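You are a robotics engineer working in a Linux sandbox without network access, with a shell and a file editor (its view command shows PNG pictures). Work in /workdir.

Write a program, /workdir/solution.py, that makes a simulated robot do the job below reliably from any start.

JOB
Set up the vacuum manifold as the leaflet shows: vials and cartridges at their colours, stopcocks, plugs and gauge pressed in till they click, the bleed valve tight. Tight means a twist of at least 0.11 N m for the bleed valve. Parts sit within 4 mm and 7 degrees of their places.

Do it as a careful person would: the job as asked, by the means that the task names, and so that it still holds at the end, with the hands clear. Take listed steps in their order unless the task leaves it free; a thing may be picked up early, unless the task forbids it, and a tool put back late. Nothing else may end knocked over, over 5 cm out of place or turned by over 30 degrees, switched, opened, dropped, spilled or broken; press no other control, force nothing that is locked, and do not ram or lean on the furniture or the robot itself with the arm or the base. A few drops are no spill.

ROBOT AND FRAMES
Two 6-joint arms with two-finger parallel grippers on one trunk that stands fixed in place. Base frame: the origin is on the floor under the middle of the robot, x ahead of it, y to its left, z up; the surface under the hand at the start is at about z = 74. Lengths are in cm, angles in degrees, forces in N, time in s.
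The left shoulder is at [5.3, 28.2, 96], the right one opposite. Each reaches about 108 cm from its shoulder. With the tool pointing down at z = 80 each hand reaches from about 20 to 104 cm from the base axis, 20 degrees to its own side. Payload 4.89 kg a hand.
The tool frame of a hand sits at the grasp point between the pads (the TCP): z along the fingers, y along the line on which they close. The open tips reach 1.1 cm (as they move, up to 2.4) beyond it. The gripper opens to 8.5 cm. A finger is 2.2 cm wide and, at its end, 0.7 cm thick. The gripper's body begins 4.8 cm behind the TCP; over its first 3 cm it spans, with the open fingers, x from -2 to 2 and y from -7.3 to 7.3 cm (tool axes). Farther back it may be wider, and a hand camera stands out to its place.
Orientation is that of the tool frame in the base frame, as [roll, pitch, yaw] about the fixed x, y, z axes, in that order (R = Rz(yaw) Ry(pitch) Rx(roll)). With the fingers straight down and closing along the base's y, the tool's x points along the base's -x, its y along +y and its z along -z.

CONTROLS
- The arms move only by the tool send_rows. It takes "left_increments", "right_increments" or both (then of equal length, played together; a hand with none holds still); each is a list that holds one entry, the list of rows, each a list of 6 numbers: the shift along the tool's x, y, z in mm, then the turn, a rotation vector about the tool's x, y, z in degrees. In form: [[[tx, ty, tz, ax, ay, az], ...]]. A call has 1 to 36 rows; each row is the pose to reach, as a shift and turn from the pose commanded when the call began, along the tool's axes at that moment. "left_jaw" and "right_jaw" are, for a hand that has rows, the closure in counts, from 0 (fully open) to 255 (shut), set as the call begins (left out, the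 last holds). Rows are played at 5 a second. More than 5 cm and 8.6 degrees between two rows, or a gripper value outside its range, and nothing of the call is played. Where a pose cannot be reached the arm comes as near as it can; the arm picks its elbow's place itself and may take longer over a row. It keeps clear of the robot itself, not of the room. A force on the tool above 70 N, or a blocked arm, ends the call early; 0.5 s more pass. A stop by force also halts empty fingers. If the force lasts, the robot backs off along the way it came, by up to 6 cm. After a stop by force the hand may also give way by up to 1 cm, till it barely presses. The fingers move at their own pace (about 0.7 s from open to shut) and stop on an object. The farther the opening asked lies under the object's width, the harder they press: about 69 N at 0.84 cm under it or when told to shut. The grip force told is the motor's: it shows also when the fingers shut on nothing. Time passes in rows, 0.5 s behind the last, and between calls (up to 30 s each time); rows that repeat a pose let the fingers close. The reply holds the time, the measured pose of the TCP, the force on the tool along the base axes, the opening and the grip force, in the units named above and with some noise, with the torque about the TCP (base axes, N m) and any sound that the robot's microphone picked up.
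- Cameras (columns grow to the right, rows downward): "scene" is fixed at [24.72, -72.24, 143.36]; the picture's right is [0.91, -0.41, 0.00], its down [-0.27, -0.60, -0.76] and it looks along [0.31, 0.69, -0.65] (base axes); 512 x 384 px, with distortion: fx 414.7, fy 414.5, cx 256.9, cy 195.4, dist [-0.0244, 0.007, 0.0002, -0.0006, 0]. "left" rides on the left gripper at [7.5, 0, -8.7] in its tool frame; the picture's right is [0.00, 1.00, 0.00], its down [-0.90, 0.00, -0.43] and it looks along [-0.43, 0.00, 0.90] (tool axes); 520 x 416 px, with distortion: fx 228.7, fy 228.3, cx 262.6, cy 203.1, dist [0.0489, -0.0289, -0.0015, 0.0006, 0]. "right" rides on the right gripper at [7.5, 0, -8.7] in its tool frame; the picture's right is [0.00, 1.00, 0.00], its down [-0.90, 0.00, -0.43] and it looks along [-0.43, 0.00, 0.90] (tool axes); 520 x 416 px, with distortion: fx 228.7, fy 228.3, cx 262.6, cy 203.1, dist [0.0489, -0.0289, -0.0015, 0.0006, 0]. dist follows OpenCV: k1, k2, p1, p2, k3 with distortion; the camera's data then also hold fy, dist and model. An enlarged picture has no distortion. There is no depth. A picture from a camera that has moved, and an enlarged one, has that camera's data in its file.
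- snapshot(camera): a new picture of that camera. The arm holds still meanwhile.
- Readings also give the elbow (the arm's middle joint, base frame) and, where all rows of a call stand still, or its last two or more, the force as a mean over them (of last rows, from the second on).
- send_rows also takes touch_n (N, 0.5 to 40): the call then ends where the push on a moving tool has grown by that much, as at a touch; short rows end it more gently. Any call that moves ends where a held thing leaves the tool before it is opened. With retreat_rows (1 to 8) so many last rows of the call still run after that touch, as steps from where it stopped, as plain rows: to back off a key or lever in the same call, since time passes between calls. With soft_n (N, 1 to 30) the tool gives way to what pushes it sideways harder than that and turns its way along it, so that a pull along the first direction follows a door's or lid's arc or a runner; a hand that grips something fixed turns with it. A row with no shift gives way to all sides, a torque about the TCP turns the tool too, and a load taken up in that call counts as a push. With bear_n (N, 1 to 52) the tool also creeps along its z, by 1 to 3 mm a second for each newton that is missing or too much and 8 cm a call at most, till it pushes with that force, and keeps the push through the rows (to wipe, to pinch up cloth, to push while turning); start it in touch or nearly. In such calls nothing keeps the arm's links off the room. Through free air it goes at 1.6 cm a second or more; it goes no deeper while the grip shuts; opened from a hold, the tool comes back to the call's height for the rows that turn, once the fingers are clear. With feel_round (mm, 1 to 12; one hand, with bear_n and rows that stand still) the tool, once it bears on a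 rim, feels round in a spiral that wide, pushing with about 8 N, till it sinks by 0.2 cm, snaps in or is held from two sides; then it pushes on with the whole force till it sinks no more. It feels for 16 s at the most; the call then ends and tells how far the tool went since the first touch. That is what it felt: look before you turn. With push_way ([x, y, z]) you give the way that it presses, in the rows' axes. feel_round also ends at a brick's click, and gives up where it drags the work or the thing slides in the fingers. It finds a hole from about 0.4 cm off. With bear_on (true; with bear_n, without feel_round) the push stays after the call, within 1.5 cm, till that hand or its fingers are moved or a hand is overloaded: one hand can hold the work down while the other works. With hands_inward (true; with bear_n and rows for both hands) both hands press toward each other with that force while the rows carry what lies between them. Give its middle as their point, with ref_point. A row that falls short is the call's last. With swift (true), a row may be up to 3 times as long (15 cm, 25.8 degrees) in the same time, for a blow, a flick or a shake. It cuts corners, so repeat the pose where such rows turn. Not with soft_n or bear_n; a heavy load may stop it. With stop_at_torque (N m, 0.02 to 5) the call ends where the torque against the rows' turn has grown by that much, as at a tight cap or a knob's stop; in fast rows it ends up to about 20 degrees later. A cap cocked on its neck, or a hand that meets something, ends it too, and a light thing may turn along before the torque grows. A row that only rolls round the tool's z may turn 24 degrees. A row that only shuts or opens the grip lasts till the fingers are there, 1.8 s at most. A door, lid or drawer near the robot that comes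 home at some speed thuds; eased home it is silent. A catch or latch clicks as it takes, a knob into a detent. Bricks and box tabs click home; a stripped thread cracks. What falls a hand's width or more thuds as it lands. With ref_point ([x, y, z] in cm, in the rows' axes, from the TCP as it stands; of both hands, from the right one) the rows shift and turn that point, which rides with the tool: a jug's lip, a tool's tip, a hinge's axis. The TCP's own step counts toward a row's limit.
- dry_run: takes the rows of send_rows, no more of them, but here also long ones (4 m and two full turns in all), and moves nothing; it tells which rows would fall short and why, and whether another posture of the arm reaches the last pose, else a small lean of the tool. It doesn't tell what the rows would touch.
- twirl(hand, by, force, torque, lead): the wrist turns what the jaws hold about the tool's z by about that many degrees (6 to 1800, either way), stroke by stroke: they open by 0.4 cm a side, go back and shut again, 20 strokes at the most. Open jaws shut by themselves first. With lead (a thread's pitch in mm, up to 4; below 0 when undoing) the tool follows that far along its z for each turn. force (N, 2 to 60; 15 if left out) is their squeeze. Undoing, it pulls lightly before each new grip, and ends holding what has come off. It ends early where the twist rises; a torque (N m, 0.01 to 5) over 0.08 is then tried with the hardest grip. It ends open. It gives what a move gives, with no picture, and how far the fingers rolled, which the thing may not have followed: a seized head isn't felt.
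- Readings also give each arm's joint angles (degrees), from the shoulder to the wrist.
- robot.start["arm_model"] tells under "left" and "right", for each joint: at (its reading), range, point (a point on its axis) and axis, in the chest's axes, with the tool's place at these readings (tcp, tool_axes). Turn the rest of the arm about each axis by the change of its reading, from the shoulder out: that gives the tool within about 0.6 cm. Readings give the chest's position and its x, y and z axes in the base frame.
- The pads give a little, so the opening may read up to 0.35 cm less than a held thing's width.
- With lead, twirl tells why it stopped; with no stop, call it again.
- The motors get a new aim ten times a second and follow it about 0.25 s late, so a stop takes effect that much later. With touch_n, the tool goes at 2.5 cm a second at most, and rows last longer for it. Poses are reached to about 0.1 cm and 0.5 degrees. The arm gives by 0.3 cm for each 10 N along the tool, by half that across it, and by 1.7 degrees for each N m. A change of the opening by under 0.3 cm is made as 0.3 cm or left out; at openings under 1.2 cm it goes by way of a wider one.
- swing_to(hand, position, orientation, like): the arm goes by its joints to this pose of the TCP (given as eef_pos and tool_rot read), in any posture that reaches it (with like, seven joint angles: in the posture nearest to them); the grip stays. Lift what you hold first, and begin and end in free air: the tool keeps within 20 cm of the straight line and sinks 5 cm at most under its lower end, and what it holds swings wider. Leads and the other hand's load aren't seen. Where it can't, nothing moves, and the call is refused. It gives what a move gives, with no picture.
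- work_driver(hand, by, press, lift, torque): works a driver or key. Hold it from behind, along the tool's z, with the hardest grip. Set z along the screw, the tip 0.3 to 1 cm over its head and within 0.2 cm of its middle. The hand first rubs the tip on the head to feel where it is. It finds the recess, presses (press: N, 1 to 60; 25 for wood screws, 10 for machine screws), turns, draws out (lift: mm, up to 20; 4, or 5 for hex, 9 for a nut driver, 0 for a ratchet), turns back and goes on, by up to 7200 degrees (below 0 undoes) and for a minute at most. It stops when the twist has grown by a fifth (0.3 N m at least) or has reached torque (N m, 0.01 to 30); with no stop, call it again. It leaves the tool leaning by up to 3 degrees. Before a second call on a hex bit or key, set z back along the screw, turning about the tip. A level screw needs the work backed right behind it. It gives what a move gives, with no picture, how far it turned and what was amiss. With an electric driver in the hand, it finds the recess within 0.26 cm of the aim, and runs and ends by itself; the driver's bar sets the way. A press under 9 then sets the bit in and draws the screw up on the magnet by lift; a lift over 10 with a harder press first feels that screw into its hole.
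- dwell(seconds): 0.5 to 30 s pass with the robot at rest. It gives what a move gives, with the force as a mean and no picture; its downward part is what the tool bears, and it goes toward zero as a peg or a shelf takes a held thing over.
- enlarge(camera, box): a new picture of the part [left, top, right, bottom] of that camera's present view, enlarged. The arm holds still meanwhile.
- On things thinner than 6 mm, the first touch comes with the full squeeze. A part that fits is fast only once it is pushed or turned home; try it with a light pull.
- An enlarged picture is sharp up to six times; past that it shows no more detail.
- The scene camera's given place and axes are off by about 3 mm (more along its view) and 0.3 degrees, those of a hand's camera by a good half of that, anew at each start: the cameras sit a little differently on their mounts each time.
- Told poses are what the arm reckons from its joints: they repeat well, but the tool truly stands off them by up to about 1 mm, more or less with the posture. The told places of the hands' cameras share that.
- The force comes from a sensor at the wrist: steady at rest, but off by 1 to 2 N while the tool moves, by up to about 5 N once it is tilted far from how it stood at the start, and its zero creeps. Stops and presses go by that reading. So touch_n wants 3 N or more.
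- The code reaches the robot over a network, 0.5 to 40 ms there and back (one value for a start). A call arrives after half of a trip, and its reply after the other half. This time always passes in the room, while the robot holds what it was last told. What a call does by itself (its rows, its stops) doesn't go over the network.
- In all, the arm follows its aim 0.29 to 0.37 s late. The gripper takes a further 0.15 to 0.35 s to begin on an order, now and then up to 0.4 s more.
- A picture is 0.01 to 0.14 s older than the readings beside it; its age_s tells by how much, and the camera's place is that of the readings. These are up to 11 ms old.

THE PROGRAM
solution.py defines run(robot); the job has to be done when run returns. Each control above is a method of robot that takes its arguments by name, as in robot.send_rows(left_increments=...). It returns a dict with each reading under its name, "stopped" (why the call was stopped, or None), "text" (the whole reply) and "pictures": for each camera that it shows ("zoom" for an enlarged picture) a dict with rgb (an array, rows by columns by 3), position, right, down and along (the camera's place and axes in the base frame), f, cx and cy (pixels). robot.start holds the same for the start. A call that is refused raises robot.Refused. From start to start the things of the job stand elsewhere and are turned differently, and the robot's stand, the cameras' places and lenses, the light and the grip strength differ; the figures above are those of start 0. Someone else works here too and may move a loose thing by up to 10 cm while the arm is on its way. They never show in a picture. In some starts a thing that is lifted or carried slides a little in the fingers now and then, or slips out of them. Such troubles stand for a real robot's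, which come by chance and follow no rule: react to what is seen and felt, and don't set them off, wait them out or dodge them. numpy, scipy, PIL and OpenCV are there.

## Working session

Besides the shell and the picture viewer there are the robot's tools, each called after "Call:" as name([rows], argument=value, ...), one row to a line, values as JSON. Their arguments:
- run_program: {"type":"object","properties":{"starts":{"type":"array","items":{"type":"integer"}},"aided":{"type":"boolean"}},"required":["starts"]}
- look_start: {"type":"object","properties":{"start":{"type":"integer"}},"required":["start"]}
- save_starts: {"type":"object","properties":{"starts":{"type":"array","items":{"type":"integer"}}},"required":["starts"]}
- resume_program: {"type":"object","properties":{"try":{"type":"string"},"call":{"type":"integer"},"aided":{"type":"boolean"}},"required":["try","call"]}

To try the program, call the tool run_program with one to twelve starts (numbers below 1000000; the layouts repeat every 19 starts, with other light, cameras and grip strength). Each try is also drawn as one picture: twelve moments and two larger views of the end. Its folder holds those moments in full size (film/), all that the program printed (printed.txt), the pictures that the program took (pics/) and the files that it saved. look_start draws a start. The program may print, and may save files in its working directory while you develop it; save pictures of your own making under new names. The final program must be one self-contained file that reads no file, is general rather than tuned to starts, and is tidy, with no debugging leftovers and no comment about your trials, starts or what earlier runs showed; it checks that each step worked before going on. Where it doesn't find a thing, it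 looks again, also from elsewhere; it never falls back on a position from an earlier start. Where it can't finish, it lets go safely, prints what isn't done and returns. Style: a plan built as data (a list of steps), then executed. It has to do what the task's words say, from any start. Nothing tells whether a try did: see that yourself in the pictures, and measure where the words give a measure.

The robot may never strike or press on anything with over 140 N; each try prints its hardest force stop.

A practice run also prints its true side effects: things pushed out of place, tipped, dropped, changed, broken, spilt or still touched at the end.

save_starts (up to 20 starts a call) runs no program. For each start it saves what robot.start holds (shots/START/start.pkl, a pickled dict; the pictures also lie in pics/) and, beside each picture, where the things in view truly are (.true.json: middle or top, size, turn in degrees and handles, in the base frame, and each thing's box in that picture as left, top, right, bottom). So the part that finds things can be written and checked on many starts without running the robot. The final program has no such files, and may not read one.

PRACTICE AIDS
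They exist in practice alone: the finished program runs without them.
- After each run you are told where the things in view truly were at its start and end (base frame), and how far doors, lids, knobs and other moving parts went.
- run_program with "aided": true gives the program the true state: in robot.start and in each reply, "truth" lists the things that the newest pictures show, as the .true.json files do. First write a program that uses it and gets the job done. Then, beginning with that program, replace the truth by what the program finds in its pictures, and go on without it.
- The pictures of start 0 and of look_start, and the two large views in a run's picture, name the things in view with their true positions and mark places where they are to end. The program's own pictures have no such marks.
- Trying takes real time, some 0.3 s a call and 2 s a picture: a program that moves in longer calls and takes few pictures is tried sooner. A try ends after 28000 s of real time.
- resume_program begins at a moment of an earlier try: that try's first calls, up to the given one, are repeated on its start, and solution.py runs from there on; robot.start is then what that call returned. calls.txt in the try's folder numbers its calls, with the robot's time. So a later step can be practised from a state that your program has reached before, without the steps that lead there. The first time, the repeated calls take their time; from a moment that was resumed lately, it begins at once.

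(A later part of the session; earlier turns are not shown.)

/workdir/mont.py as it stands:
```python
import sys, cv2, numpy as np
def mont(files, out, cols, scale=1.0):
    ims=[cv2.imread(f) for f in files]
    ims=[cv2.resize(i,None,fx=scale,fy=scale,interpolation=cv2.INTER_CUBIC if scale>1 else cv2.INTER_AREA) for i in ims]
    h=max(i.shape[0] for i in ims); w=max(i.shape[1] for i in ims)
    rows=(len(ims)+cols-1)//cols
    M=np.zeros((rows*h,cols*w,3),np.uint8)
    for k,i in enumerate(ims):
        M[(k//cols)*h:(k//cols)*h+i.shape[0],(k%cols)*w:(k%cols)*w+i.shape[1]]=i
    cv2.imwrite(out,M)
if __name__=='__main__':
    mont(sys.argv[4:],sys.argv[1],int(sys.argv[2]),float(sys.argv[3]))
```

Call:
run_program(starts=[0,3,12,14], aided=true)

```text
start 0: the program ran to its end; ended at 1688 s after 838 calls; force stops 0; side effects: none; picture: runs/014_start0/film.png
truly, at the start (base frame, cm): vial carrier middle [47.1, 28.4, 78.3], turned -94.0 degrees; manifold lid middle [46.4, -0.1, 76.2], turned -86.0 degrees; red-banded vial middle [56.4, 26.8, 78.2], turned -98.0 degrees; red-banded cartridge middle [80.9, 25.8, 77.7], turned -78.0 degrees; yellow-banded vial middle [57.6, 35.6, 78.2], turned -98.0 degrees; yellow-banded cartridge middle [74.8, 15.8, 77.7], turned -132.0 degrees; green-banded vial middle [55.7, 22.5, 78.2], turned -98.0 degrees; green-banded cartridge middle [59.8, 39.3, 74.9], turned 66.0 degrees; blue-banded vial middle [57.0, 31.2, 78.2], turned -98.0 degrees; blue-banded cartridge middle [84.8, 21.1, 77.7], turned -39.0 degrees; luer stopcock middle [50.0, -17.7, 74.6], turned -66.0 degrees; luer stopcock middle [62.3, -30.3, 74.6], turned -152.0 degrees; luer stopcock middle [50.6, -34.5, 74.6], turned 19.0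 degrees; luer stopcock middle [48.3, -38.0, 74.6], turned -12.0 degrees; blanking plug middle [41.4, -17.7, 74.7], turned -129.0 degrees; blanking plug middle [51.7, -25.7, 74.7], turned 87.0 degrees
truly, at the end (base frame, cm): vial carrier middle [60.3, 2.5, 79.3], turned -90.0 degrees; manifold lid middle [60.3, 2.4, 85.4], turned -90.0 degrees; red-banded vial middle [60.2, 8.9, 79.2], turned -54.0 degrees; red-banded cartridge middle [60.3, 8.7, 91.0], turned -138.0 degrees; yellow-banded vial middle [60.2, 5.6, 79.2], turned -158.0 degrees; yellow-banded cartridge middle [60.3, 5.6, 90.9], turned -117.0 degrees; green-banded vial middle [60.3, -0.8, 79.2], turned 142.0 degrees; green-banded cartridge middle [60.2, -0.8, 90.9], turned 57.0 degrees; blue-banded vial middle [60.2, -3.9, 79.2], turned -128.0 degrees; blue-banded cartridge middle [60.2, -4.0, 90.9], turned -24.0 degrees; luer stopcock middle [59.9, -4.0, 85.9], turned -90.0 degrees; luer stopcock middle [60.0, 5.6, 85.9], turned -90.0 degrees; luer stopcock middle [60.0, 8.8, 85.9], turned -90.0 degrees; luer stopcock middle [59.9, -0.8, 85.9], turned -90.0 degrees; blanking plug middle [60.3, 12.0, 86.0], turned 143.0 degrees; vacuum gauge middle [63.1, -14.2, 79.8], turned -142.0 degrees
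  0.62 94.49] F [-0.2  1.9 -0.3] gap 1.56/27N | stopped in row 17 (left hand): TOUCH
    touch 0.80 tip [60.47 -0.59 88.08] L [0.4 0.3 0. ] gap 1.56/27
    press 5 tip [60.3  -0.74 87.35] L [0.2 0.  6.1] gap 1.56/27
    relax tip [60.31 -0.72 87.35] L [0.2 0.1 0.9] gap 1.56/27
 [79] confirm green cartridge m0.62 tip shift [ 0.11 -0.13 -0.  ] turn [-0.2  0.1  0.1] err [0.   0.04 0.03] tilt 0/0
     off [-0.11 -0.13  0.  ] tilt 0.4 yaw 0.1
Step: yellow cartridge
  > left yellow cartridge [74.86 15.85 77.65] tilt 0 -> SEAT c0.1 slant 0 handtilt 0>0 ex1
 [80] last yellow cartridge m0.89 tip shift [-0.01  0.01 -0.02] turn [-0. -0.  0.] err [ 0.07  0.05 -0.03] tilt 0/0
    grip tcp [74.85 15.86 82.18] L [ 0.5 -1.   1.4] gap 2.01/20
 [81] hold yellow cartridge m0.69 tip shift [ 0.02 -0.03 -0.03] turn [ 0.  -0.1  0. ] err [-0.03  0.07  0.08] tilt 1/1
 [82] aim lid m0.80 tip shift [-0.01 -0.05  0.  ] turn [ 0.  0. -0.] err [-0.01  0.    0.05] tilt 0/0
   t1590 l [60.34  5.57 95.47] F [0.6 0.3 1.3] gap 2.01/20N | stopped in row 21 (left hand): TOUCH
    touch 0.04 tip [60.27  5.6  87.35] L [ 0.5 -0.3  1.2] gap 2.01/20
    press 1 tip [60.28  5.61 87.34] L [-0.2  0.1  5.1] gap 2.01/20
    relax tip [60.26  5.59 87.35] L [0.1 0.3 1.4] gap 2.01/20
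 [83] confirm yellow cartridge m0.67 tip shift [ 0.   -0.03  0.02] turn [-0.6 -0.1 -0.1] err [0.01 0.07 0.05] tilt 1/0
     off [-0.   -0.03 -0.02] tilt 0.7 yaw 0.1
Step: red cartridge
  > left red cartridge [80.98 25.84 77.66] tilt 0 -> SEAT c0.1 slant 0 handtilt 0>1 ex1
 [84] last red cartridge m0.89 tip shift [-0.   -0.   -0.01] turn [-0.1 -0.   0.1] err [ 0.08  0.04 -0.03] tilt 0/0
    grip tcp [81.05 25.79 82.21] L [ 0.  -0.2  0.2] gap 1.97/19
 [85] hold red cartridge m0.73 tip shift [-0.02 -0.07 -0.11] turn [ 0.1 -0.1  0. ] err [0.01 0.03 0.15] tilt 1/1
 [86] aim lid m0.80 tip shift [-0.   -0.03  0.02] turn [ 0. -0.  0.] err [ 0.07 -0.01  0.08] tilt 1/0
   t1632 l [60.45  8.7  95.53] F [0.2 0.6 1.3] gap 1.97/20N | stopped in row 22 (left hand): TOUCH
    touch 0.11 tip [60.38  8.8  87.45] L [-0.1  0.3  0.8] gap 1.97/20
    press 2 tip [60.42  8.78 87.45] L [-0.7  0.1  8.6] gap 1.97/20
    relax tip [60.42  8.78 87.45] L [-0.3 -0.1  2.5] gap 1.97/19
 [87] confirm red cartridge m0.70 tip shift [ 0.01  0.   -0.  ] turn [-0.5 -0.4  0.2] err [0.02 0.07 0.01] tilt 1/0
     off [-0.01  0.    0.  ] tilt 0.7 yaw 0.1
Check: blue cartridge
Check: green cartridge
Check: yellow cartridge
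Check: red cartridge
The manifold is set up.

start 3: the program ran to its end; ended at 1684 s after 867 calls; force stops 0; side effects: none; picture: runs/014_start3/film.png
truly, at the start (base frame, cm): vial carrier middle [44.6, 39.6, 78.3], turned -97.0 degrees; manifold lid middle [46.4, 7.2, 76.2], turned -90.0 degrees; red-banded vial middle [55.3, 33.8, 78.2], turned -92.0 degrees; red-banded cartridge middle [73.8, 40.8, 77.7], turned 91.0 degrees; yellow-banded vial middle [55.6, 42.6, 78.2], turned -92.0 degrees; yellow-banded cartridge middle [71.3, 19.6, 77.7], turned -39.0 degrees; green-banded vial middle [55.2, 29.4, 78.2], turned -92.0 degrees; green-banded cartridge middle [61.4, 53.1, 77.7], turned 155.0 degrees; blue-banded vial middle [55.4, 38.2, 78.2], turned -92.0 degrees; blue-banded cartridge middle [63.3, 24.4, 77.7], turned 51.0 degrees; luer stopcock middle [69.7, -12.3, 74.6], turned -72.0 degrees; luer stopcock middle [54.5, -21.7, 77.2], turned -80.0 degrees; luer stopcock middle [62.0, -17.3, 74.6], turned -57.0 degrees; luer stopcock middle [64.2, -28.0, 74.6], turned -38.0 degrees; blanking plug middle [43.8, -10.8, 74.7], turned 108.0 degrees; blanking plug middle [40.3, -27.2, 74.7], turned -3.0 degrees
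truly, at the end (base frame, cm): vial carrier middle [60.3, 7.6, 79.3], turned -90.0 degrees; manifold lid middle [60.3, 7.5, 85.4], turned -90.0 degrees; red-banded vial middle [60.2, 14.0, 79.2], turned -47.0 degrees; red-banded cartridge middle [60.2, 14.0, 90.9], turned 2.0 degrees; yellow-banded vial middle [60.2, 10.7, 79.2], turned -152.0 degrees; yellow-banded cartridge middle [60.3, 10.7, 90.9], turned -24.0 degrees; green-banded vial middle [60.3, 4.4, 79.2], turned 148.0 degrees; green-banded cartridge middle [60.3, 4.3, 90.9], turned 65.0 degrees; blue-banded vial middle [60.4, 1.2, 79.2], turned -121.0 degrees; blue-banded cartridge middle [60.3, 1.1, 90.9], turned 7.0 degrees; luer stopcock middle [60.0, 4.3, 85.9], turned -89.0 degrees; luer stopcock middle [60.0, 1.1, 85.9], turned -90.0 degrees; luer stopcock middle [59.9, 13.9, 85.9], turned -90.0 degrees; luer stopcock middle [60.0, 10.7, 85.9], turned -90.0 degrees; blanking plug middle [60.3, -2.1, 86.0], turned -179.0 degrees; blanking plug middle [60.2, 17.1, 86.0], turned 137.0 degrees
gap 1.97/23N | stopped in row 23 (left hand): TOUCH
    touch -0.04 tip [60.29  4.32 87.26] L [ 0.6 -0.2  1.1] gap 1.97/23
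    press 2 tip [60.3   4.3  87.26] L [-0.1  0.   6.6] gap 1.97/23
    relax tip [60.29  4.3  87.26] L [ 0.6 -0.4  0.5] gap 1.97/22
 [77] confirm green cartridge m0.57 tip shift [-0.02 -0.01  0.08] turn [-0.4 -0.   0.1] err [ 0.1  -0.01 -0.05] tilt 1/0
     off [ 0.02 -0.01 -0.08] tilt 0.6 yaw 0.1
Step: yellow cartridge
  > left yellow cartridge [71.35 19.59 77.62] tilt 0 -> SEAT c0.1 slant 0 handtilt 0>0 ex1
 [78] last yellow cartridge m0.88 tip shift [-0.    0.03 -0.01] turn [-0.1 -0.1  0.1] err [ 0.05  0.02 -0.08] tilt 0/0
    grip tcp [71.33 19.6  82.14] L [ 0.  -0.4  0. ] gap 2.00/23
 [79] hold yellow cartridge m0.61 tip shift [ 0.    0.03 -0.04] turn [ 0.  -0.1  0. ] err [ 0.    0.   -0.03] tilt 0/1
 [80] aim lid m0.71 tip shift [ 0.01 -0.02  0.01] turn [ 0.   0.  -0.1] err [0.03 0.02 0.02] tilt 0/0
   t1580 l [60.38 10.68 95.38] F [-0.1  0.6  1.7] gap 2.00/23N | stopped in row 21 (left hand): TOUCH
    touch -0.02 tip [60.35 10.7  87.26] L [-0.1  0.5  1.6] gap 2.00/23
    press 1 tip [60.37 10.7  87.26] L [-0.7  0.5  5.5] gap 2.00/23
    relax tip [60.29 10.74 87.27] L [0.3 0.6 0.9] gap 2.00/23
 [81] confirm yellow cartridge m0.61 tip shift [-0.    0.05  0.08] turn [-0.1  0.1 -0.2] err [ 0.03  0.07 -0.04] tilt 0/0
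     off [ 0.    0.05 -0.07] tilt 0.3 yaw 0.2
Step: red cartridge
  > left red cartridge [73.8  40.82 77.57] tilt 0 -> SEAT c0.1 slant 0 handtilt 0>0 ex1
 [82] last red cartridge m0.87 tip shift [-0.01  0.05 -0.02] turn [-0.1 -0.1  0.1] err [-0.    0.06 -0.11] tilt 0/0
    grip tcp [73.8  40.86 82.12] L [ 0.  -0.3  0.3] gap 1.97/17
 [83] hold red cartridge m0.65 tip shift [ 0.04 -0.02 -0.01] turn [ 0.1  0.1 -0. ] err [ 0.03 -0.04 -0.08] tilt 0/0
 [84] aim lid m0.75 tip shift [-0.   -0.07 -0.01] turn [ 0.   0.  -0.1] err [-0.03  0.04  0.04] tilt 0/0
   t1630 l [60.28 13.91 95.39] F [-0.2  0.2  1.3] gap 1.97/18N | stopped in row 23 (left hand): TOUCH
    touch -0.07 tip [60.26 13.93 87.22] L [ 0.  -0.3  0.2] gap 1.97/18
    press 1 tip [60.27 13.92 87.22] L [-0.5 -0.1  6.2] gap 1.97/17
    relax tip [60.22 13.95 87.22] L [ 1.  -0.8  2.5] gap 1.97/18
 [85] confirm red cartridge m0.63 tip shift [0.03 0.01 0.07] turn [ 0.2 -0.2  0.1] err [ 0.07 -0.02 -0.05] tilt 0/0
     off [-0.03  0.01 -0.07] tilt 0.3 yaw 0.1
Check: blue cartridge
Check: green cartridge
Check: yellow cartridge
Check: red cartridge
The manifold is set up.

start 12: the program ran to its end; ended at 1966 s after 992 calls; force stops 0; side effects: none; picture: runs/014_start12/film.png
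truly, at the start (base frame, cm): vial carrier middle [56.5, 40.3, 78.3], turned 87.0 degrees; manifold lid middle [55.8, -10.0, 76.2], turned -89.0 degrees; red-banded vial middle [67.0, 26.0, 78.2], turned -82.0 degrees; red-banded cartridge middle [90.5, 27.4, 77.7], turned -102.0 degrees; yellow-banded vial middle [65.8, 34.7, 78.2], turned -82.0 degrees; yellow-banded cartridge middle [69.3, 17.1, 74.9], turned -80.0 degrees; green-banded vial middle [67.7, 21.7, 78.2], turned -82.0 degrees; green-banded cartridge middle [86.2, 39.8, 77.7], turned 67.0 degrees; blue-banded vial middle [66.4, 30.4, 78.2], turned -82.0 degrees; blue-banded cartridge middle [86.7, 11.2, 77.7], turned -136.0 degrees; luer stopcock middle [68.0, -22.6, 74.9], turned -104.0 degrees; luer stopcock middle [61.5, -31.5, 74.6], turned 35.0 degrees; luer stopcock middle [62.1, -41.8, 74.6], turned -135.0 degrees; luer stopcock middle [71.1, -49.8, 74.6], turned 46.0 degrees; blanking plug middle [57.9, -25.7, 74.7], turned 153.0 degrees; blanking plug middle [54.6, -36.7, 76.4], turned -91.0 degrees
truly, at the end (base frame, cm): vial carrier middle [70.4, -2.6, 79.3], turned 90.0 degrees; manifold lid middle [70.2, -2.4, 85.4], turned -90.0 degrees; red-banded vial middle [70.3, 3.9, 79.2], turned -171.0 degrees; red-banded cartridge middle [70.1, 4.0, 90.9], turned -176.0 degrees; yellow-banded vial middle [70.3, 0.7, 79.2], turned -123.0 degrees; yellow-banded cartridge middle [70.2, 0.8, 90.9], turned -73.0 degrees; green-banded vial middle [70.4, -5.8, 79.2], turned -97.0 degrees; green-banded cartridge middle [70.2, -5.6, 91.0], turned -22.0 degrees; blue-banded vial middle [70.4, -9.0, 79.2], turned -55.0 degrees; blue-banded cartridge middle [70.2, -8.8, 90.9], turned -121.0 degrees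; luer stopcock middle [69.9, 4.0, 85.9], turned -89.0 degrees; luer stopcock middle [69.9, 0.8, 85.9], turned -91.0 degrees; luer stopcock middle [69.9, -8.8, 85.9], turned -91.0 degrees; luer stopcock middle [69.9, -5.6, 85.9], turned -90.0 degrees; blanking plug middle [70.2, 7.2, 86.0], turned 176.0 degrees; blanking plug middle [70.2, -12.0, 86.0], turned -75.0 degrees
   0.1] err [0.16 0.07 0.05] tilt 0/0
   t1822 l [71.54  2.1  94.44] F [-2.2  1.9 -0.8] gap 1.60/23N | stopped in row 17 (left hand): TOUCH
    touch 0.75 tip [70.31  0.87 88.07] L [-0.1 -0.1 -0.4] gap 1.60/23
    press 2 tip [70.24  0.85 88.01] L [-0.6  1.2  6.1] gap 1.60/23
    relax tip [70.26  0.85 87.79] L [-0.1 -0.2 -0.5] gap 1.60/23
   t1830 l [71.82  2.12 94.62] F [-2.2  1.7 -0.4] gap 1.60/23N | stopped in row 5 (left hand): TOUCH
    touch 0.94 tip [70.55  0.91 88.25] L [-0.1 -0.3  0. ] gap 1.60/23
    press 2 tip [70.51  0.83 88.25] L [0.1 0.6 6.1] gap 1.60/23
    relax tip [70.5   0.85 88.14] L [-0.5 -1.2  2.2] gap 1.60/23
   t1839 l [71.81  2.25 94.6 ] F [-2.8  1.3 -0.3] gap 1.60/22N | stopped in row 7 (left hand): TOUCH
    touch 0.92 tip [70.54  1.01 88.24] L [-0.7 -0.7  0.1] gap 1.60/22
    press 2 tip [70.47  0.98 88.23] L [0.2 0.2 6. ] gap 1.60/23
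    relax tip [70.5   1.01 88.22] L [-0.4 -1.3  1.6] gap 1.60/22
   t1851 l [71.47  2.29 94.49] F [-1.9  1.4 -1.1] gap 1.60/23N | stopped in row 8 (left hand): TOUCH
    touch 0.82 tip [70.2   1.03 88.13] L [ 0.2 -0.6 -0.7] gap 1.60/23
    press 6 tip [70.19  0.78 87.28] L [1.3 1.  7.3] gap 1.60/22
    relax tip [70.2   0.79 87.28] L [ 0.7 -0.7  2.6] gap 1.60/23
 [94] confirm yellow cartridge m0.59 tip shift [ 0.06 -0.03  0.09] turn [-0.  -0.3  0.7] err [-0.02  0.06 -0.02] tilt 0/0
     off [-0.06 -0.03 -0.09] tilt 0.4 yaw 0.7
Step: red cartridge
  > left red cartridge [90.48 27.41 77.6 ] tilt 0 -> SEAT c0.1 slant 0 handtilt 0>0 ex1
 [95] last red cartridge m0.86 tip shift [ 0.01  0.04 -0.01] turn [-0.1 -0.   0.2] err [-0.03  0.05 -0.09] tilt 0/0
    grip tcp [90.37 27.37 82.07] L [ 2.2 -1.8  0.4] gap 1.98/18
 [96] hold red cartridge m0.61 tip shift [-0.    0.04 -0.01] turn [-0.1 -0.2 -0.1] err [ 0.02 -0.06 -0.  ] tilt 0/1
 [97] aim lid m0.72 tip shift [ 0.06 -0.02 -0.02] turn [-0.  -0.   0.1] err [-0.02  0.07  0.05] tilt 0/0
   t1906 l [70.15  4.1  95.33] F [-1.1  0.1  1. ] gap 1.98/18N | stopped in row 21 (left hand): TOUCH
    touch -0.10 tip [70.17  4.12 87.23] L [-1.4  0.5  0.4] gap 1.98/18
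    press 2 tip [70.17  4.08 87.21] L [-1.9  1.   7.3] gap 1.98/19
    relax tip [70.14  4.12 87.21] L [0.1 0.3 2.6] gap 1.98/18
 [98] confirm red cartridge m0.61 tip shift [-0.    0.07  0.1 ] turn [ 0.2 -0.6 -0.3] err [ 0.08  0.07 -0.04] tilt 1/0
     off [ 0.01  0.07 -0.1 ] tilt 0.6 yaw 0.3
Check: blue cartridge
Check: green cartridge
Check: yellow cartridge
Check: red cartridge
The manifold is set up.

start 14: the program ran to its end; ended at 1904 s after 921 calls; force stops 1, the hardest at 70 N; side effects: none; picture: runs/014_start14/film.png
truly, at the start (base frame, cm): vial carrier middle [39.0, 36.1, 78.3], turned -89.0 degrees; manifold lid middle [41.8, 7.4, 76.2], turned 69.0 degrees; red-banded vial middle [48.8, 34.2, 78.2], turned -93.0 degrees; red-banded cartridge middle [65.8, 37.0, 74.9], turned 101.0 degrees; yellow-banded vial middle [49.4, 43.0, 78.2], turned -93.0 degrees; yellow-banded cartridge middle [67.2, 28.6, 74.9], turned 99.0 degrees; green-banded vial middle [48.6, 29.8, 78.2], turned -93.0 degrees; green-banded cartridge middle [56.1, 50.1, 77.7], turned 31.0 degrees; blue-banded vial middle [49.1, 38.6, 78.2], turned -93.0 degrees; blue-banded cartridge middle [70.8, 33.2, 77.7], turned 103.0 degrees; luer stopcock middle [58.4, -16.3, 74.6], turned -8.0 degrees; luer stopcock middle [56.1, -24.6, 74.6], turned -2.0 degrees; luer stopcock middle [46.6, -28.7, 74.6], turned 102.0 degrees; luer stopcock middle [35.9, -36.9, 74.6], turned 56.0 degrees; blanking plug middle [42.9, -13.9, 74.7], turned 64.0 degrees; blanking plug middle [38.6, -25.0, 76.4], turned -88.0 degrees
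truly, at the end (base frame, cm): vial carrier middle [55.3, 7.5, 79.3], turned -90.0 degrees; manifold lid middle [55.3, 7.4, 85.4], turned 90.0 degrees; red-banded vial middle [55.2, 13.8, 79.2], turned -153.0 degrees; red-banded cartridge middle [55.4, 13.7, 90.9], turned 56.0 degrees; yellow-banded vial middle [55.3, 10.6, 79.2], turned -154.0 degrees; yellow-banded cartridge middle [55.3, 10.6, 90.9], turned 78.0 degrees; green-banded vial middle [55.2, 4.3, 79.2], turned 146.0 degrees; green-banded cartridge middle [55.2, 4.2, 90.9], turned -59.0 degrees; blue-banded vial middle [55.3, 1.2, 79.2], turned -124.0 degrees; blue-banded cartridge middle [55.2, 1.0, 90.9], turned 103.0 degrees; luer stopcock middle [55.0, 10.6, 85.9], turned -91.0 degrees; luer stopcock middle [54.9, 4.2, 85.9], turned -90.0 degrees; luer stopcock middle [55.0, 13.8, 85.9], turned -91.0 degrees; luer stopcock middle [54.9, 1.0, 85.9], turned -84.0 degrees; blanking plug middle [55.3, 17.0, 86.0], turned 135.0 degrees; blanking plug middle [55.2, -2.2, 86.0], turned -89.0 degrees
 14.92 93.81] F [ 0.2 -2.2  1.6] gap 1.57/29N | stops so far: 1, the hardest at 70 N
    relax tip [55.38 13.68 87.26] L [ 0.4 -0.5  2.5] gap 1.57/29
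   t1854 l [54.19 14.95 93.73] F [-0.3 -2.2 -1. ] gap 3.00/0N | stops so far: 1, the hardest at 70 N
   t1856 l [52.35 16.74 96.74] F [ 0.3 -2.5 -1.7] gap 3.00/0N | stops so far: 1, the hardest at 70 N
   t1860 l [ 60.86  22.68 100.96] F [ 0.1 -1.2 -0.6] gap 2.97/0N | stops so far: 1, the hardest at 70 N
   t1862 l [ 51.93  13.7  100.85] F [ 1.2 -0.6 -0.7] gap 2.97/0N | stops so far: 1, the hardest at 70 N
 [92] confirm red cartridge m0.65 tip shift [-0.09  0.01  0.16] turn [-0.6 -0.2  0.3] err [-0.02 -0.01 -0.07] tilt 1/1
     off [ 0.09  0.01 -0.16] tilt 1.1 yaw 0.3
Check: blue cartridge
   t1864 l [ 60.73   9.93 100.87] F [ 0.2 -0.6 -0.8] gap 2.97/0N | stops so far: 1, the hardest at 70 N
   t1867 l [ 51.76   1.01 100.86] F [ 0.9 -0.5  0.2] gap 2.97/0N | stops so far: 1, the hardest at 70 N
   t1870 l [ 60.79  -8.06 100.8 ] F [ 0.2  0.  -0.5] gap 2.97/0N | stops so far: 1, the hardest at 70 N
Check: green cartridge
   t1873 l [ 60.8   13.14 100.87] F [ 0.9 -1.2 -0.1] gap 2.97/0N | stops so far: 1, the hardest at 70 N
   t1875 l [ 51.68   4.17 100.81] F [ 1.  -0.6 -0.1] gap 2.97/0N | stops so far: 1, the hardest at 70 N
   t1878 l [ 60.8  -4.9 100.8] F [ 0.5 -0.3 -0.2] gap 2.97/0N | stops so far: 1, the hardest at 70 N
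Check: yellow cartridge
   t1881 l [ 60.64  19.63 100.96] F [ 1.  -0.9  0.2] gap 3.00/0N | stops so far: 1, the hardest at 70 N
   t1883 l [ 60.75  19.62 100.84] F [ 1.1 -1.5 -0.1] gap 2.97/0N | stops so far: 1, the hardest at 70 N
   t1885 l [ 51.6   10.65 100.89] F [ 0.9 -0.8 -0.6] gap 2.97/0N | stops so far: 1, the hardest at 70 N
   t1888 l [ 60.74   1.59 100.86] F [ 0.4 -0.5 -0.4] gap 2.97/0N | stops so far: 1, the hardest at 70 N
Check: red cartridge
   t1891 l [ 60.75  22.66 100.74] F [ 0.9 -0.9  0.1] gap 2.97/0N | stops so far: 1, the hardest at 70 N
   t1892 l [ 60.88  22.72 100.83] F [ 0.7 -1.1  0.2] gap 2.97/0N | stops so far: 1, the hardest at 70 N
   t1895 l [ 51.92  13.69 100.84] F [ 0.7 -0.1  0.1] gap 2.97/0N | stops so far: 1, the hardest at 70 N
   t1898 l [ 60.83   4.69 100.87] F [ 1.  -0.5  0.3] gap 2.97/0N | stops so far: 1, the hardest at 70 N
   t1903 l [ 46.08  58.   105.84] F [ 1.1 -0.8 -0.6] gap 3.00/0N | stops so far: 1, the hardest at 70 N
   t1904 l [ 46.02  58.01 106.  ] F [ 1.  -0.8 -0.4] gap 3.00/0N | stops so far: 1, the hardest at 70 N
The manifold is set up.
```

```bash
cd /workdir && for s in 0 3 12 14; do echo "== $s"; grep -n -E "^  the|^  no |^  there|RECOVER|slid\?|caught|tamp|plan [0-9]|thud|limit" runs/014_start$s/printed.txt | cut -c1-190; done
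```

```text
== 0
132:   plan 7s
147:   plan 8s
170:   plan 7s
209:   plan 5s
237:   plan 73s
259:  there is no way to turn the stopcock
260:!! RECOVER 1
290: [76] slid? green cartridge m0.35 tip shift [-0.48 -0.03  0.67] turn [ 0.1 -0.2 -0.4] err [ 0.03 -0.1  -0.7 ] tilt 1/0
== 3
124: [29] slid? lid m0.35 tip shift [-0.58  0.09  0.68] turn [ 0.2 -2.2  1.2] err [ 0.3  -0.12 -0.53] tilt 3/0
173:    caught 1 tip [60.19 17.   84.55] L [3.5 4.5 6.1] gap 1.40/80
174:    caught 5 tip [60.36 17.18 84.57] L [-7.  -5.   9.6] gap 1.40/80
179:    tamp tcp [60.39 17.17 90.13] L [0.5 0.1 0.8] gap 0.00/59
200:   plan 6s
209:   plan 6s
229:   plan 10s
238:   plan 7s
258:   plan 11s
289: [70] slid? blue cartridge m0.46 tip shift [ 0.27  0.01 -0.88] turn [-0.  -2.5 -1. ] err [-0.41 -0.03  0.89] tilt 2/0
== 12
124:   t660 r [60.48 -7.83 90.26] F [ 0.1 -0.2  1. ] gap 0.00/46N | heard: thud / stopped in row 5 (right hand): the held thing left the tool; the commanded pose is now the measured one
125:  the lid slipped out of the fingers
126:!! RECOVER 1
130: [30] slid? lid m0.27 tip shift [-0.72  0.02  0.87] turn [-0.2 -4.9 -2.4] err [ 0.38  0.09 -0.87] tilt 5/0
169:  the stopcock is no longer where it was
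170:!! RECOVER 2
209:   plan 6s
237:   plan 45s
241:   t1321 r [ 60.43 -21.34  87.31] F [ 0.2 -0.5  0.2] gap 3.00/2N | heard: thud / stopped in row 17 (right hand): the held thing left the tool; the commanded pose is now the measured one
242:  the stopcock slipped out of the fingers
243:!! RECOVER 3
248:  the stopcock slipped out of the fingers
249:!! RECOVER 4
250:   plan 9s
263: [67] slid? stopcock m0.39 tip shift [0.93 0.02 0.28] turn [-2.9  4.5  3. ] err [-0.03  0.24  0.85] tilt 5/5 yaw 10/34
266:  the stopcock has slid too far in the fingers
267:!! RECOVER 5
268: [70] slid? stopcock m0.53 tip shift [-1.2  -0.01  0.48] turn [ 0.2 -8.  -0.2] err [ 0.86 -0.07  0.7 ] tilt 97/90 yaw 88/176
294: [79] slid? blue cartridge m0.50 tip shift [ 0.26 -0.02 -0.83] turn [ 0.1 -2.6  2.2] err [-0.36  0.06  0.76] tilt 2/1
307: [84] slid? green cartridge m0.43 tip shift [-0.24  0.    0.66] turn [-0.   1.5  0.1] err [ 0.15 -0.28 -0.73] tilt 2/1
328: [91] slid? yellow cartridge m0.42 tip shift [0.6  0.01 0.97] turn [-1.3  8.4  1.2] err [-0.38 -0.3  -0.34] tilt 7/1
== 14
146:   plan 7s
161:   plan 6s
176:   plan 5s
195:    caught 2 tip [55.4   4.32 83.76] L [-9.8 -1.5  4.5] gap 1.92/61
196:    caught 5 tip [55.22  4.27 83.76] L [6.6 0.4 2.4] gap 1.92/60
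201:    tamp tcp [55.25  4.27 90.81] L [0.6 0.3 0.7] gap 0.00/49
207:  there is no way to turn the stopcock
208:!! RECOVER 1
215:   plan 11s
243:   plan 26s
254:   t1364 r [36.83  1.21 76.88] F [-2.7  0.2  0.4] gap 1.32/61N | stops so far: 1, the hardest at 70 N / stopped in row 2 (right hand): the force on the tool passed its limit at 70 N (the
256:  the fingers missed the stopcock
257:!! RECOVER 2
271:  the fingers met something on their way to the stopcock
272:!! RECOVER 3
277:   plan 9s
283:  the fingers met something on their way to the stopcock
284:!! RECOVER 4
289:   plan 9s
313:   plan 11s
419: [76] slid? blue cartridge m0.53 tip shift [ 0.16 -0.01 -0.5 ] turn [-0.  -1.3 -0.5] err [-0.21 -0.07  0.46] tilt 1/1
480: [85] slid? yellow cartridge m0.51 tip shift [ 0.26  0.01 -0.41] turn [1.8 2.9 0.7] err [-0.33 -0.   -0.04] tilt 4/1
```

```bash
cd /workdir && grep -v "stops so far" runs/014_start14/printed.txt | sed -n '/Step: stopcock at blue/,/Step: stopcock at green/p' | cut -c1-200; grep -n -B14 -A6 "limit" runs/014_start14/printed.txt | cut -c1-220
```

```text
Step: stopcock at blue
   plan 6s
  > right stopcock [ 35.92 -36.95  74.57] tilt 90 -> SEAT c0.9 slant 42 handtilt 48>42 ex1
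 [39] last stopcock m0.93 tip shift [ 0.   -0.03 -0.  ] turn [ 0.   0.  -0.1] err [ 0.01 -0.07 -0.03] tilt 90/90 yaw -124/-34
    grip tcp [ 38.02 -38.56  76.54] L [-0.4  1.4  0.3] gap 1.92/60
 [40] hold stopcock m0.69 tip shift [0.01 0.04 0.03] turn [ 0.2 -0.3  0.4] err [ 0.   -0.04  0.09] tilt 1/2 yaw 180/-179
 [41] aim lid m0.79 tip shift [ 0.02 -0.04  0.06] turn [-0.  0. -0.] err [ 0.04 -0.07  0.07] tilt 0/0
   t879 r [55.61  2.95 90.42] F [-0.4 -3.   0.6] gap 1.92/61N | stopped in row 17 (right hand): TOUCH
    touch 1.78 tip [55.36  1.06 85.39] L [ 0.2 -0.3 -1.1] gap 1.92/61
   t895 r [55.57  2.8  88.59] F [ 0.1  0.3 13.5] gap 1.92/60N | heard: snap
    press 12 tip [55.34  0.9  83.57] L [ 0.7  3.  11.8] gap 1.92/60
    press 0 tip [55.34  0.9  83.57] L [ 0.7  3.  11.8] gap 1.92/60
    relax tip [55.35  0.9  83.56] L [-0.1 -0.8  2.8] gap 1.92/61
 [42] confirm stopcock m0.64 tip shift [-0.04 -0.04  0.14] turn [-1.1 -0.8 -1.2] err [ 0.02 -0.05 -0.03] tilt 1/1 yaw -179/-179
     off [ 0.04 -0.04 -0.14] tilt 1.1 yaw 1.2
Step: stopcock at green
240- [59] confirm stopcock m0.66 tip shift [0.01 0.01 0.06] turn [-0.6 -0.6  0.1] err [ 0.07 -0.04 -0.  ] tilt 1/0 yaw 180/-180
241-     off [-0.01  0.01 -0.06] tilt 0.7 yaw 0.1
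242-Step: stopcock at red
243-   plan 26s
244-  > right stopcock [ 46.68 -28.7   74.59] tilt 90 -> REST [40.66  4.66 74.64] c1.4 slant 90 handtilt 0>0 ex1
245- [60] last stopcock m0.89 tip shift [-0.04 -0.04 -0.02] turn [-0.  0.  0.] err [0.03 0.03 0.01] tilt 90/90 yaw -78/12
246-    grip tcp [ 44.17 -28.9   76.57] L [ 0.2  1.1 -0.7] gap 0.49/57
247- [61] hold stopcock m0.87 tip shift [ 0.   -0.01  0.  ] turn [ 0.4 -0.1 -0.1] err [ 0.   -0.06  0.09] tilt 90/90 yaw 135/-135
248-   t1336 r [40.74  4.72 76.58] F [-1.1 -1.6  1.3] gap 0.49/57N | stopped in row 14 (right hand): TOUCH
249-    touch 0.05 tip [40.68  4.63 74.69] L [0.3 0.  1. ] gap 0.49/57
250-    press 1 tip [40.68  4.62 74.68] L [-0.3 -0.5  5.3] gap 0.49/58
251-    relax tip [40.69  4.63 74.68] L [ 0.  -0.1  2.9] gap 0.49/58
252-  > right stopcock [38.83  3.14 74.56] tilt 90 -> SEAT c1.6 slant 42 handtilt 48>42 ex1
253- [62] last stopcock m0.82 tip shift [-0.06  0.04 -0.03] turn [0.  0.  0.1] err [ 0.01 -0.01  0.02] tilt 90/90 yaw 135/-135
254:   t1364 r [36.83  1.21 76.88] F [-2.7  0.2  0.4] gap 1.32/61N | stops so far: 1, the hardest at 70 N / stopped in row 2 (right hand): the force on the tool passed its limit at 70 N (the readings are from after the s
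255-    grip tcp [36.83  1.21 76.88] L [-1.3  1.8  0.1] gap 1.32/61
256-  the fingers missed the stopcock
257-!! RECOVER 2
258-   t1366 r [36.83  1.21 76.88] F [-2.5  0.5 -0.8] gap 2.16/0N | stops so far: 1, the hardest at 70 N
259-   t1370 r [35.22 -0.35 81.88] F [-1.6  0.4 -1.4] gap 2.16/0N | stops so far: 1, the hardest at 70 N
260-   t1375 r [44.32 -5.83 88.01] F [-1.4 -0.9 -0.3] gap 2.16/0N | stops so far: 1, the hardest at 70 N
```

```bash
cd /workdir && sed -n '183,232p;264,325p' runs/014_start14/printed.txt | sed 's/stops so far: 1, the hardest at 70 N *\/* *//' | grep -v -E "\| $" | cut -c1-175
```

```text
    press 1 tip [40.7  -4.32 74.73] L [-0.6 -1.1  5.6] gap 4.67/60
    relax tip [40.7  -4.37 74.71] L [ 0.3 -0.1  0.9] gap 4.67/59
  > right stopcock [39.22 -6.28 74.58] tilt 90 -> SEAT c1.5 slant 54 handtilt 36>54 ex1
 [45] last stopcock m0.90 tip shift [-0.    0.03 -0.  ] turn [ 0.1 -0.  -0.2] err [ 0.01  0.04 -0.02] tilt 90/90 yaw -46/-136
    grip tcp [37.72 -7.78 76.77] L [-0.8  1.2 -0.3] gap 1.92/60
 [46] hold stopcock m0.87 tip shift [-0.01  0.01 -0.03] turn [ 0.1 -0.  -0.2] err [-0.   -0.06  0.07] tilt 0/1 yaw 166/166
 [47] aim lid m0.85 tip shift [-0.   -0.03 -0.02] turn [ 0.  0. -0.] err [ 0.01 -0.05  0.06] tilt 0/0
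   t986 r [55.15  2.1  89.24] F [-2.6  2.1 -1.4] gap 1.92/61N | stopped in row 20 (right hand): TOUCH
    touch 1.17 tip [55.39  4.16 84.76] L [ 0.1  1.  -1.7] gap 1.92/61
    press 11 tip [55.4   4.41 83.81] L [ 0.1 -1.6 20.4] gap 1.92/61
    press 9 tip [55.4   4.43 83.75] L [-0.9 -1.1 52.8] gap 1.92/61
    relax tip [55.33  4.32 83.75] L [0.8 1.  3.5] gap 1.92/61
    caught 2 tip [55.4   4.32 83.76] L [-9.8 -1.5  4.5] gap 1.92/61
    caught 5 tip [55.22  4.27 83.76] L [6.6 0.4 2.4] gap 1.92/60
    relax tip [55.22  4.26 83.76] L [1.1 0.4 0.1] gap 1.92/61
 [48] confirm stopcock m0.69 tip shift [ 0.19  0.04 -0.21] turn [ 0.7 -0.2 -0.4] err [ 0.05 -0.08  0.03] tilt 1/1 yaw 165/165
     off [-0.19  0.04  0.21] tilt 0.8 yaw 0.4
   t1054 r [55.25  4.27 90.81] F [-0.5 -1.6  1.1] gap 0.00/49N | stopped in row 17 (right hand): TOUCH
    tamp tcp [55.25  4.27 90.81] L [0.6 0.3 0.7] gap 0.00/49
   t1058 r [55.29  4.27 90.6 ] F [-3.2 -3.4 12.6] gap 0.00/51N | heard: snap
    press 3 tcp [55.29  4.27 90.6 ] L [-2.1 -1.5 12.2] gap 0.00/51
    relax tcp [55.25  4.26 90.61] L [-0.3  0.1  2.5] gap 0.00/51
 [49] confirm stopcock m0.89 tip shift [-0.02 -0.02  0.02] turn [ 0.5 -0.4 14.9] err [ 0.08 -0.01  0.04] tilt 1/1 yaw 165/165
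     off [ 0.02 -0.02 -0.02] tilt 0.5 yaw 14.9
  there is no way to turn the stopcock
!! RECOVER 1
 [50] last stopcock m0.81 tip shift [-0.06  0.03 -0.03] turn [0.  0.  0.1] err [ 0.08  0.05 -0.02] tilt 1/1 yaw 165/165
    grip tcp [55.26  4.29 90.18] L [ 0.1 -0.1  0.2] gap 1.27/61
    turn 14.8 [ 0.25 -0.11  0.  ] tcp [55.25  4.29 90.18] L [0.2 0.3 0. ] gap 1.27/61
 [51] confirm stopcock m0.68 tip shift [-0.   -0.02 -0.01] turn [ 0.2 -0.1 -0.5] err [ 0.08 -0.09  0.04] tilt 0/0 yaw -180/-180
     off [ 0.   -0.02  0.01] tilt 0.3 yaw 0.5
Step: stopcock at yellow
   plan 11s
  > right stopcock [ 58.47 -16.3   74.63] tilt 91 -> REST [41.35 -6.   74.64] c1.1 slant 78 handtilt 13>12 ex1
 [52] last stopcock m0.93 tip shift [-0.04  0.02 -0.01] turn [-0.   0.1  0.1] err [0.06 0.04 0.06] tilt 91/90 yaw -8/-98
    grip tcp [ 58.41 -17.18  76.73] L [-0.1  1.3  0.3] gap 1.92/60
 [53] hold stopcock m0.81 tip shift [0.03 0.01 0.04] turn [ 0.4  0.7 -0.2] err [0.05 0.02 0.03] tilt 89/90 yaw -90/-178
   t1163 r [38.08 -6.32 76.74] F [-0.9 -1.5  0.7] gap 1.92/61N | stopped in row 15 (right hand): TOUCH
    touch 0.09 tip [41.33 -6.02 74.73] L [ 0.5 -0.7 -0.1] gap 1.92/61
    press 1 tip [41.34 -6.02 74.73] L [-3.4 -1.9  7.9] gap 1.92/61
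    relax tip [41.32 -6.11 74.7 ] L [-0.1 -1.2  0.4] gap 1.92/61
  > right stopcock [39.03 -6.4  74.61] tilt 90 -> SEAT c0.9 slant 42 handtilt 48>42 ex1
 [54] last stopcock m0.83 tip shift [ 0.02 -0.    0.01] turn [ 0.1 -0.1 -0.2] err [ 0.02 -0.   -0.01] tilt 90/90 yaw -90/-180
    grip tcp [36.43 -6.43 76.61] L [-0.5 -0.4 -1.3] gap 1.92/60
 [55] hold stopcock m0.80 tip shift [ 0.01  0.03 -0.04] turn [-0.1 -0.1  0.1] err [0.03 0.05 0.05] tilt 0/0 yaw 15/16
 [56] aim lid m0.83 tip shift [-0.06  0.   -0.06] turn [ 0.  0. -0.] err [0.03 0.08 0.07] tilt 0/0
   t1211 r [54.44 12.51 89.88] F [-1.2 -2.8  0.5] gap 1.92/61N | stopped in row 20 (right hand): TOUCH
    touch 1.39 tip [55.22 10.72 84.98] L [ 0.3 -0.2 -0.4] gap 1.92/61
    press 10 tip [55.26 10.6  84.03] L [-2.1  2.3 19.7] gap 1.92/61
   t1225 r [54.46 12.42 88.45] F [-3.2 -1.7 15.7] gap 1.92/61N | heard: snap
  > right stopcock [38.86  3.43 74.61] tilt 90 -> SEAT c1.5 slant 42 handtilt 48>42 ex1
 [63] last stopcock m0.80 tip shift [-0.01  0.   -0.  ] turn [-0.   0.   0.1] err [ 0.06 -0.06  0.03] tilt 90/90 yaw 130/-140
   t1400 r [36.06  1.1  77.48] F [-2.3  0.  -0.7] gap 3.24/0N | right hand out of reach, approached as far as the arm can: row 8 (row 8: the arm would meet the robot's body; s
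  the fingers met something on their way to the stopcock
!! RECOVER 3
   plan 9s
  > right stopcock [38.89  3.41 74.54] tilt 90 -> REST [41.35  3.   74.64] c0.9 slant 42 handtilt 48>48 ex1
 [64] last stopcock m0.81 tip shift [-0.05  0.05 -0.03] turn [-0.1 -0.   0.1] err [ 0.07 -0.05 -0.  ] tilt 90/90 yaw 130/-140
   t1430 r [36.87  1.73 77.07] F [-2.7  0.1 -0.7] gap 3.24/0N | right hand out of reach, approached as far as the arm can: row 9 (row 9: the arm would meet the robot's body; s
  the fingers met something on their way to the stopcock
!! RECOVER 4
   plan 9s
  > right stopcock [38.86  3.4  74.59] tilt 90 -> REST [41.35  3.   74.64] c0.9 slant 54 handtilt 36>36 ex1
 [65] last stopcock m0.87 tip shift [-0.03  0.04 -0.01] turn [-0.1 -0.   0.1] err [ 0.05 -0.06  0.01] tilt 90/90 yaw 130/-140
    grip tcp [37.56  2.43 76.82] L [-0.8  1.7 -0.7] gap 1.92/61
 [66] hold stopcock m0.64 tip shift [-0.   -0.03  0.  ] turn [-0.6  0.1  0.5] err [-0.02 -0.04  0.03] tilt 90/90 yaw 90/-179
   t1473 r [37.35  3.32 76.81] F [-1.4 -0.6  0.9] gap 1.92/61N | stopped in row 15 (right hand): TOUCH
    touch 0.07 tip [41.35  3.01 74.7 ] L [0.6 0.  0.8] gap 1.92/61
    press 1 tip [41.34  3.01 74.71] L [ 0.4 -1.   5.5] gap 1.92/61
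    relax tip [41.34  3.01 74.71] L [ 0.5 -0.5  2.7] gap 1.92/60
   plan 11s
  > right stopcock [39.03  3.27 74.54] tilt 90 -> REST [41.35  3.   74.64] c1.0 slant 54 handtilt 36>36 ex1
 [67] last stopcock m0.92 tip shift [-0.05  0.   -0.03] turn [-0.1  0.   0.2] err [ 0.05 -0.03 -0.01] tilt 90/90 yaw 90/-180
    grip tcp [37.41  3.35 76.79] L [0.4 0.1 0.1] gap 1.92/60
 [68] hold stopcock m0.63 tip shift [ 0.02 -0.01 -0.  ] turn [-0.2  0.4  0.2] err [ 0.   -0.01 -0.02] tilt 90/90 yaw 90/-180
   t1519 r [37.4   3.32 76.77] F [-0.9 -1.   0.6] gap 1.92/61N | stopped in row 14 (right hand): TOUCH
```

```bash
cd /workdir && python3 mont.py v/a.png 5 0.85 runs/014_start14/n04{6,7,8}.png runs/014_start14/n06{2,3,4,5,6,7,8}.png
```

```text
(no output)
```

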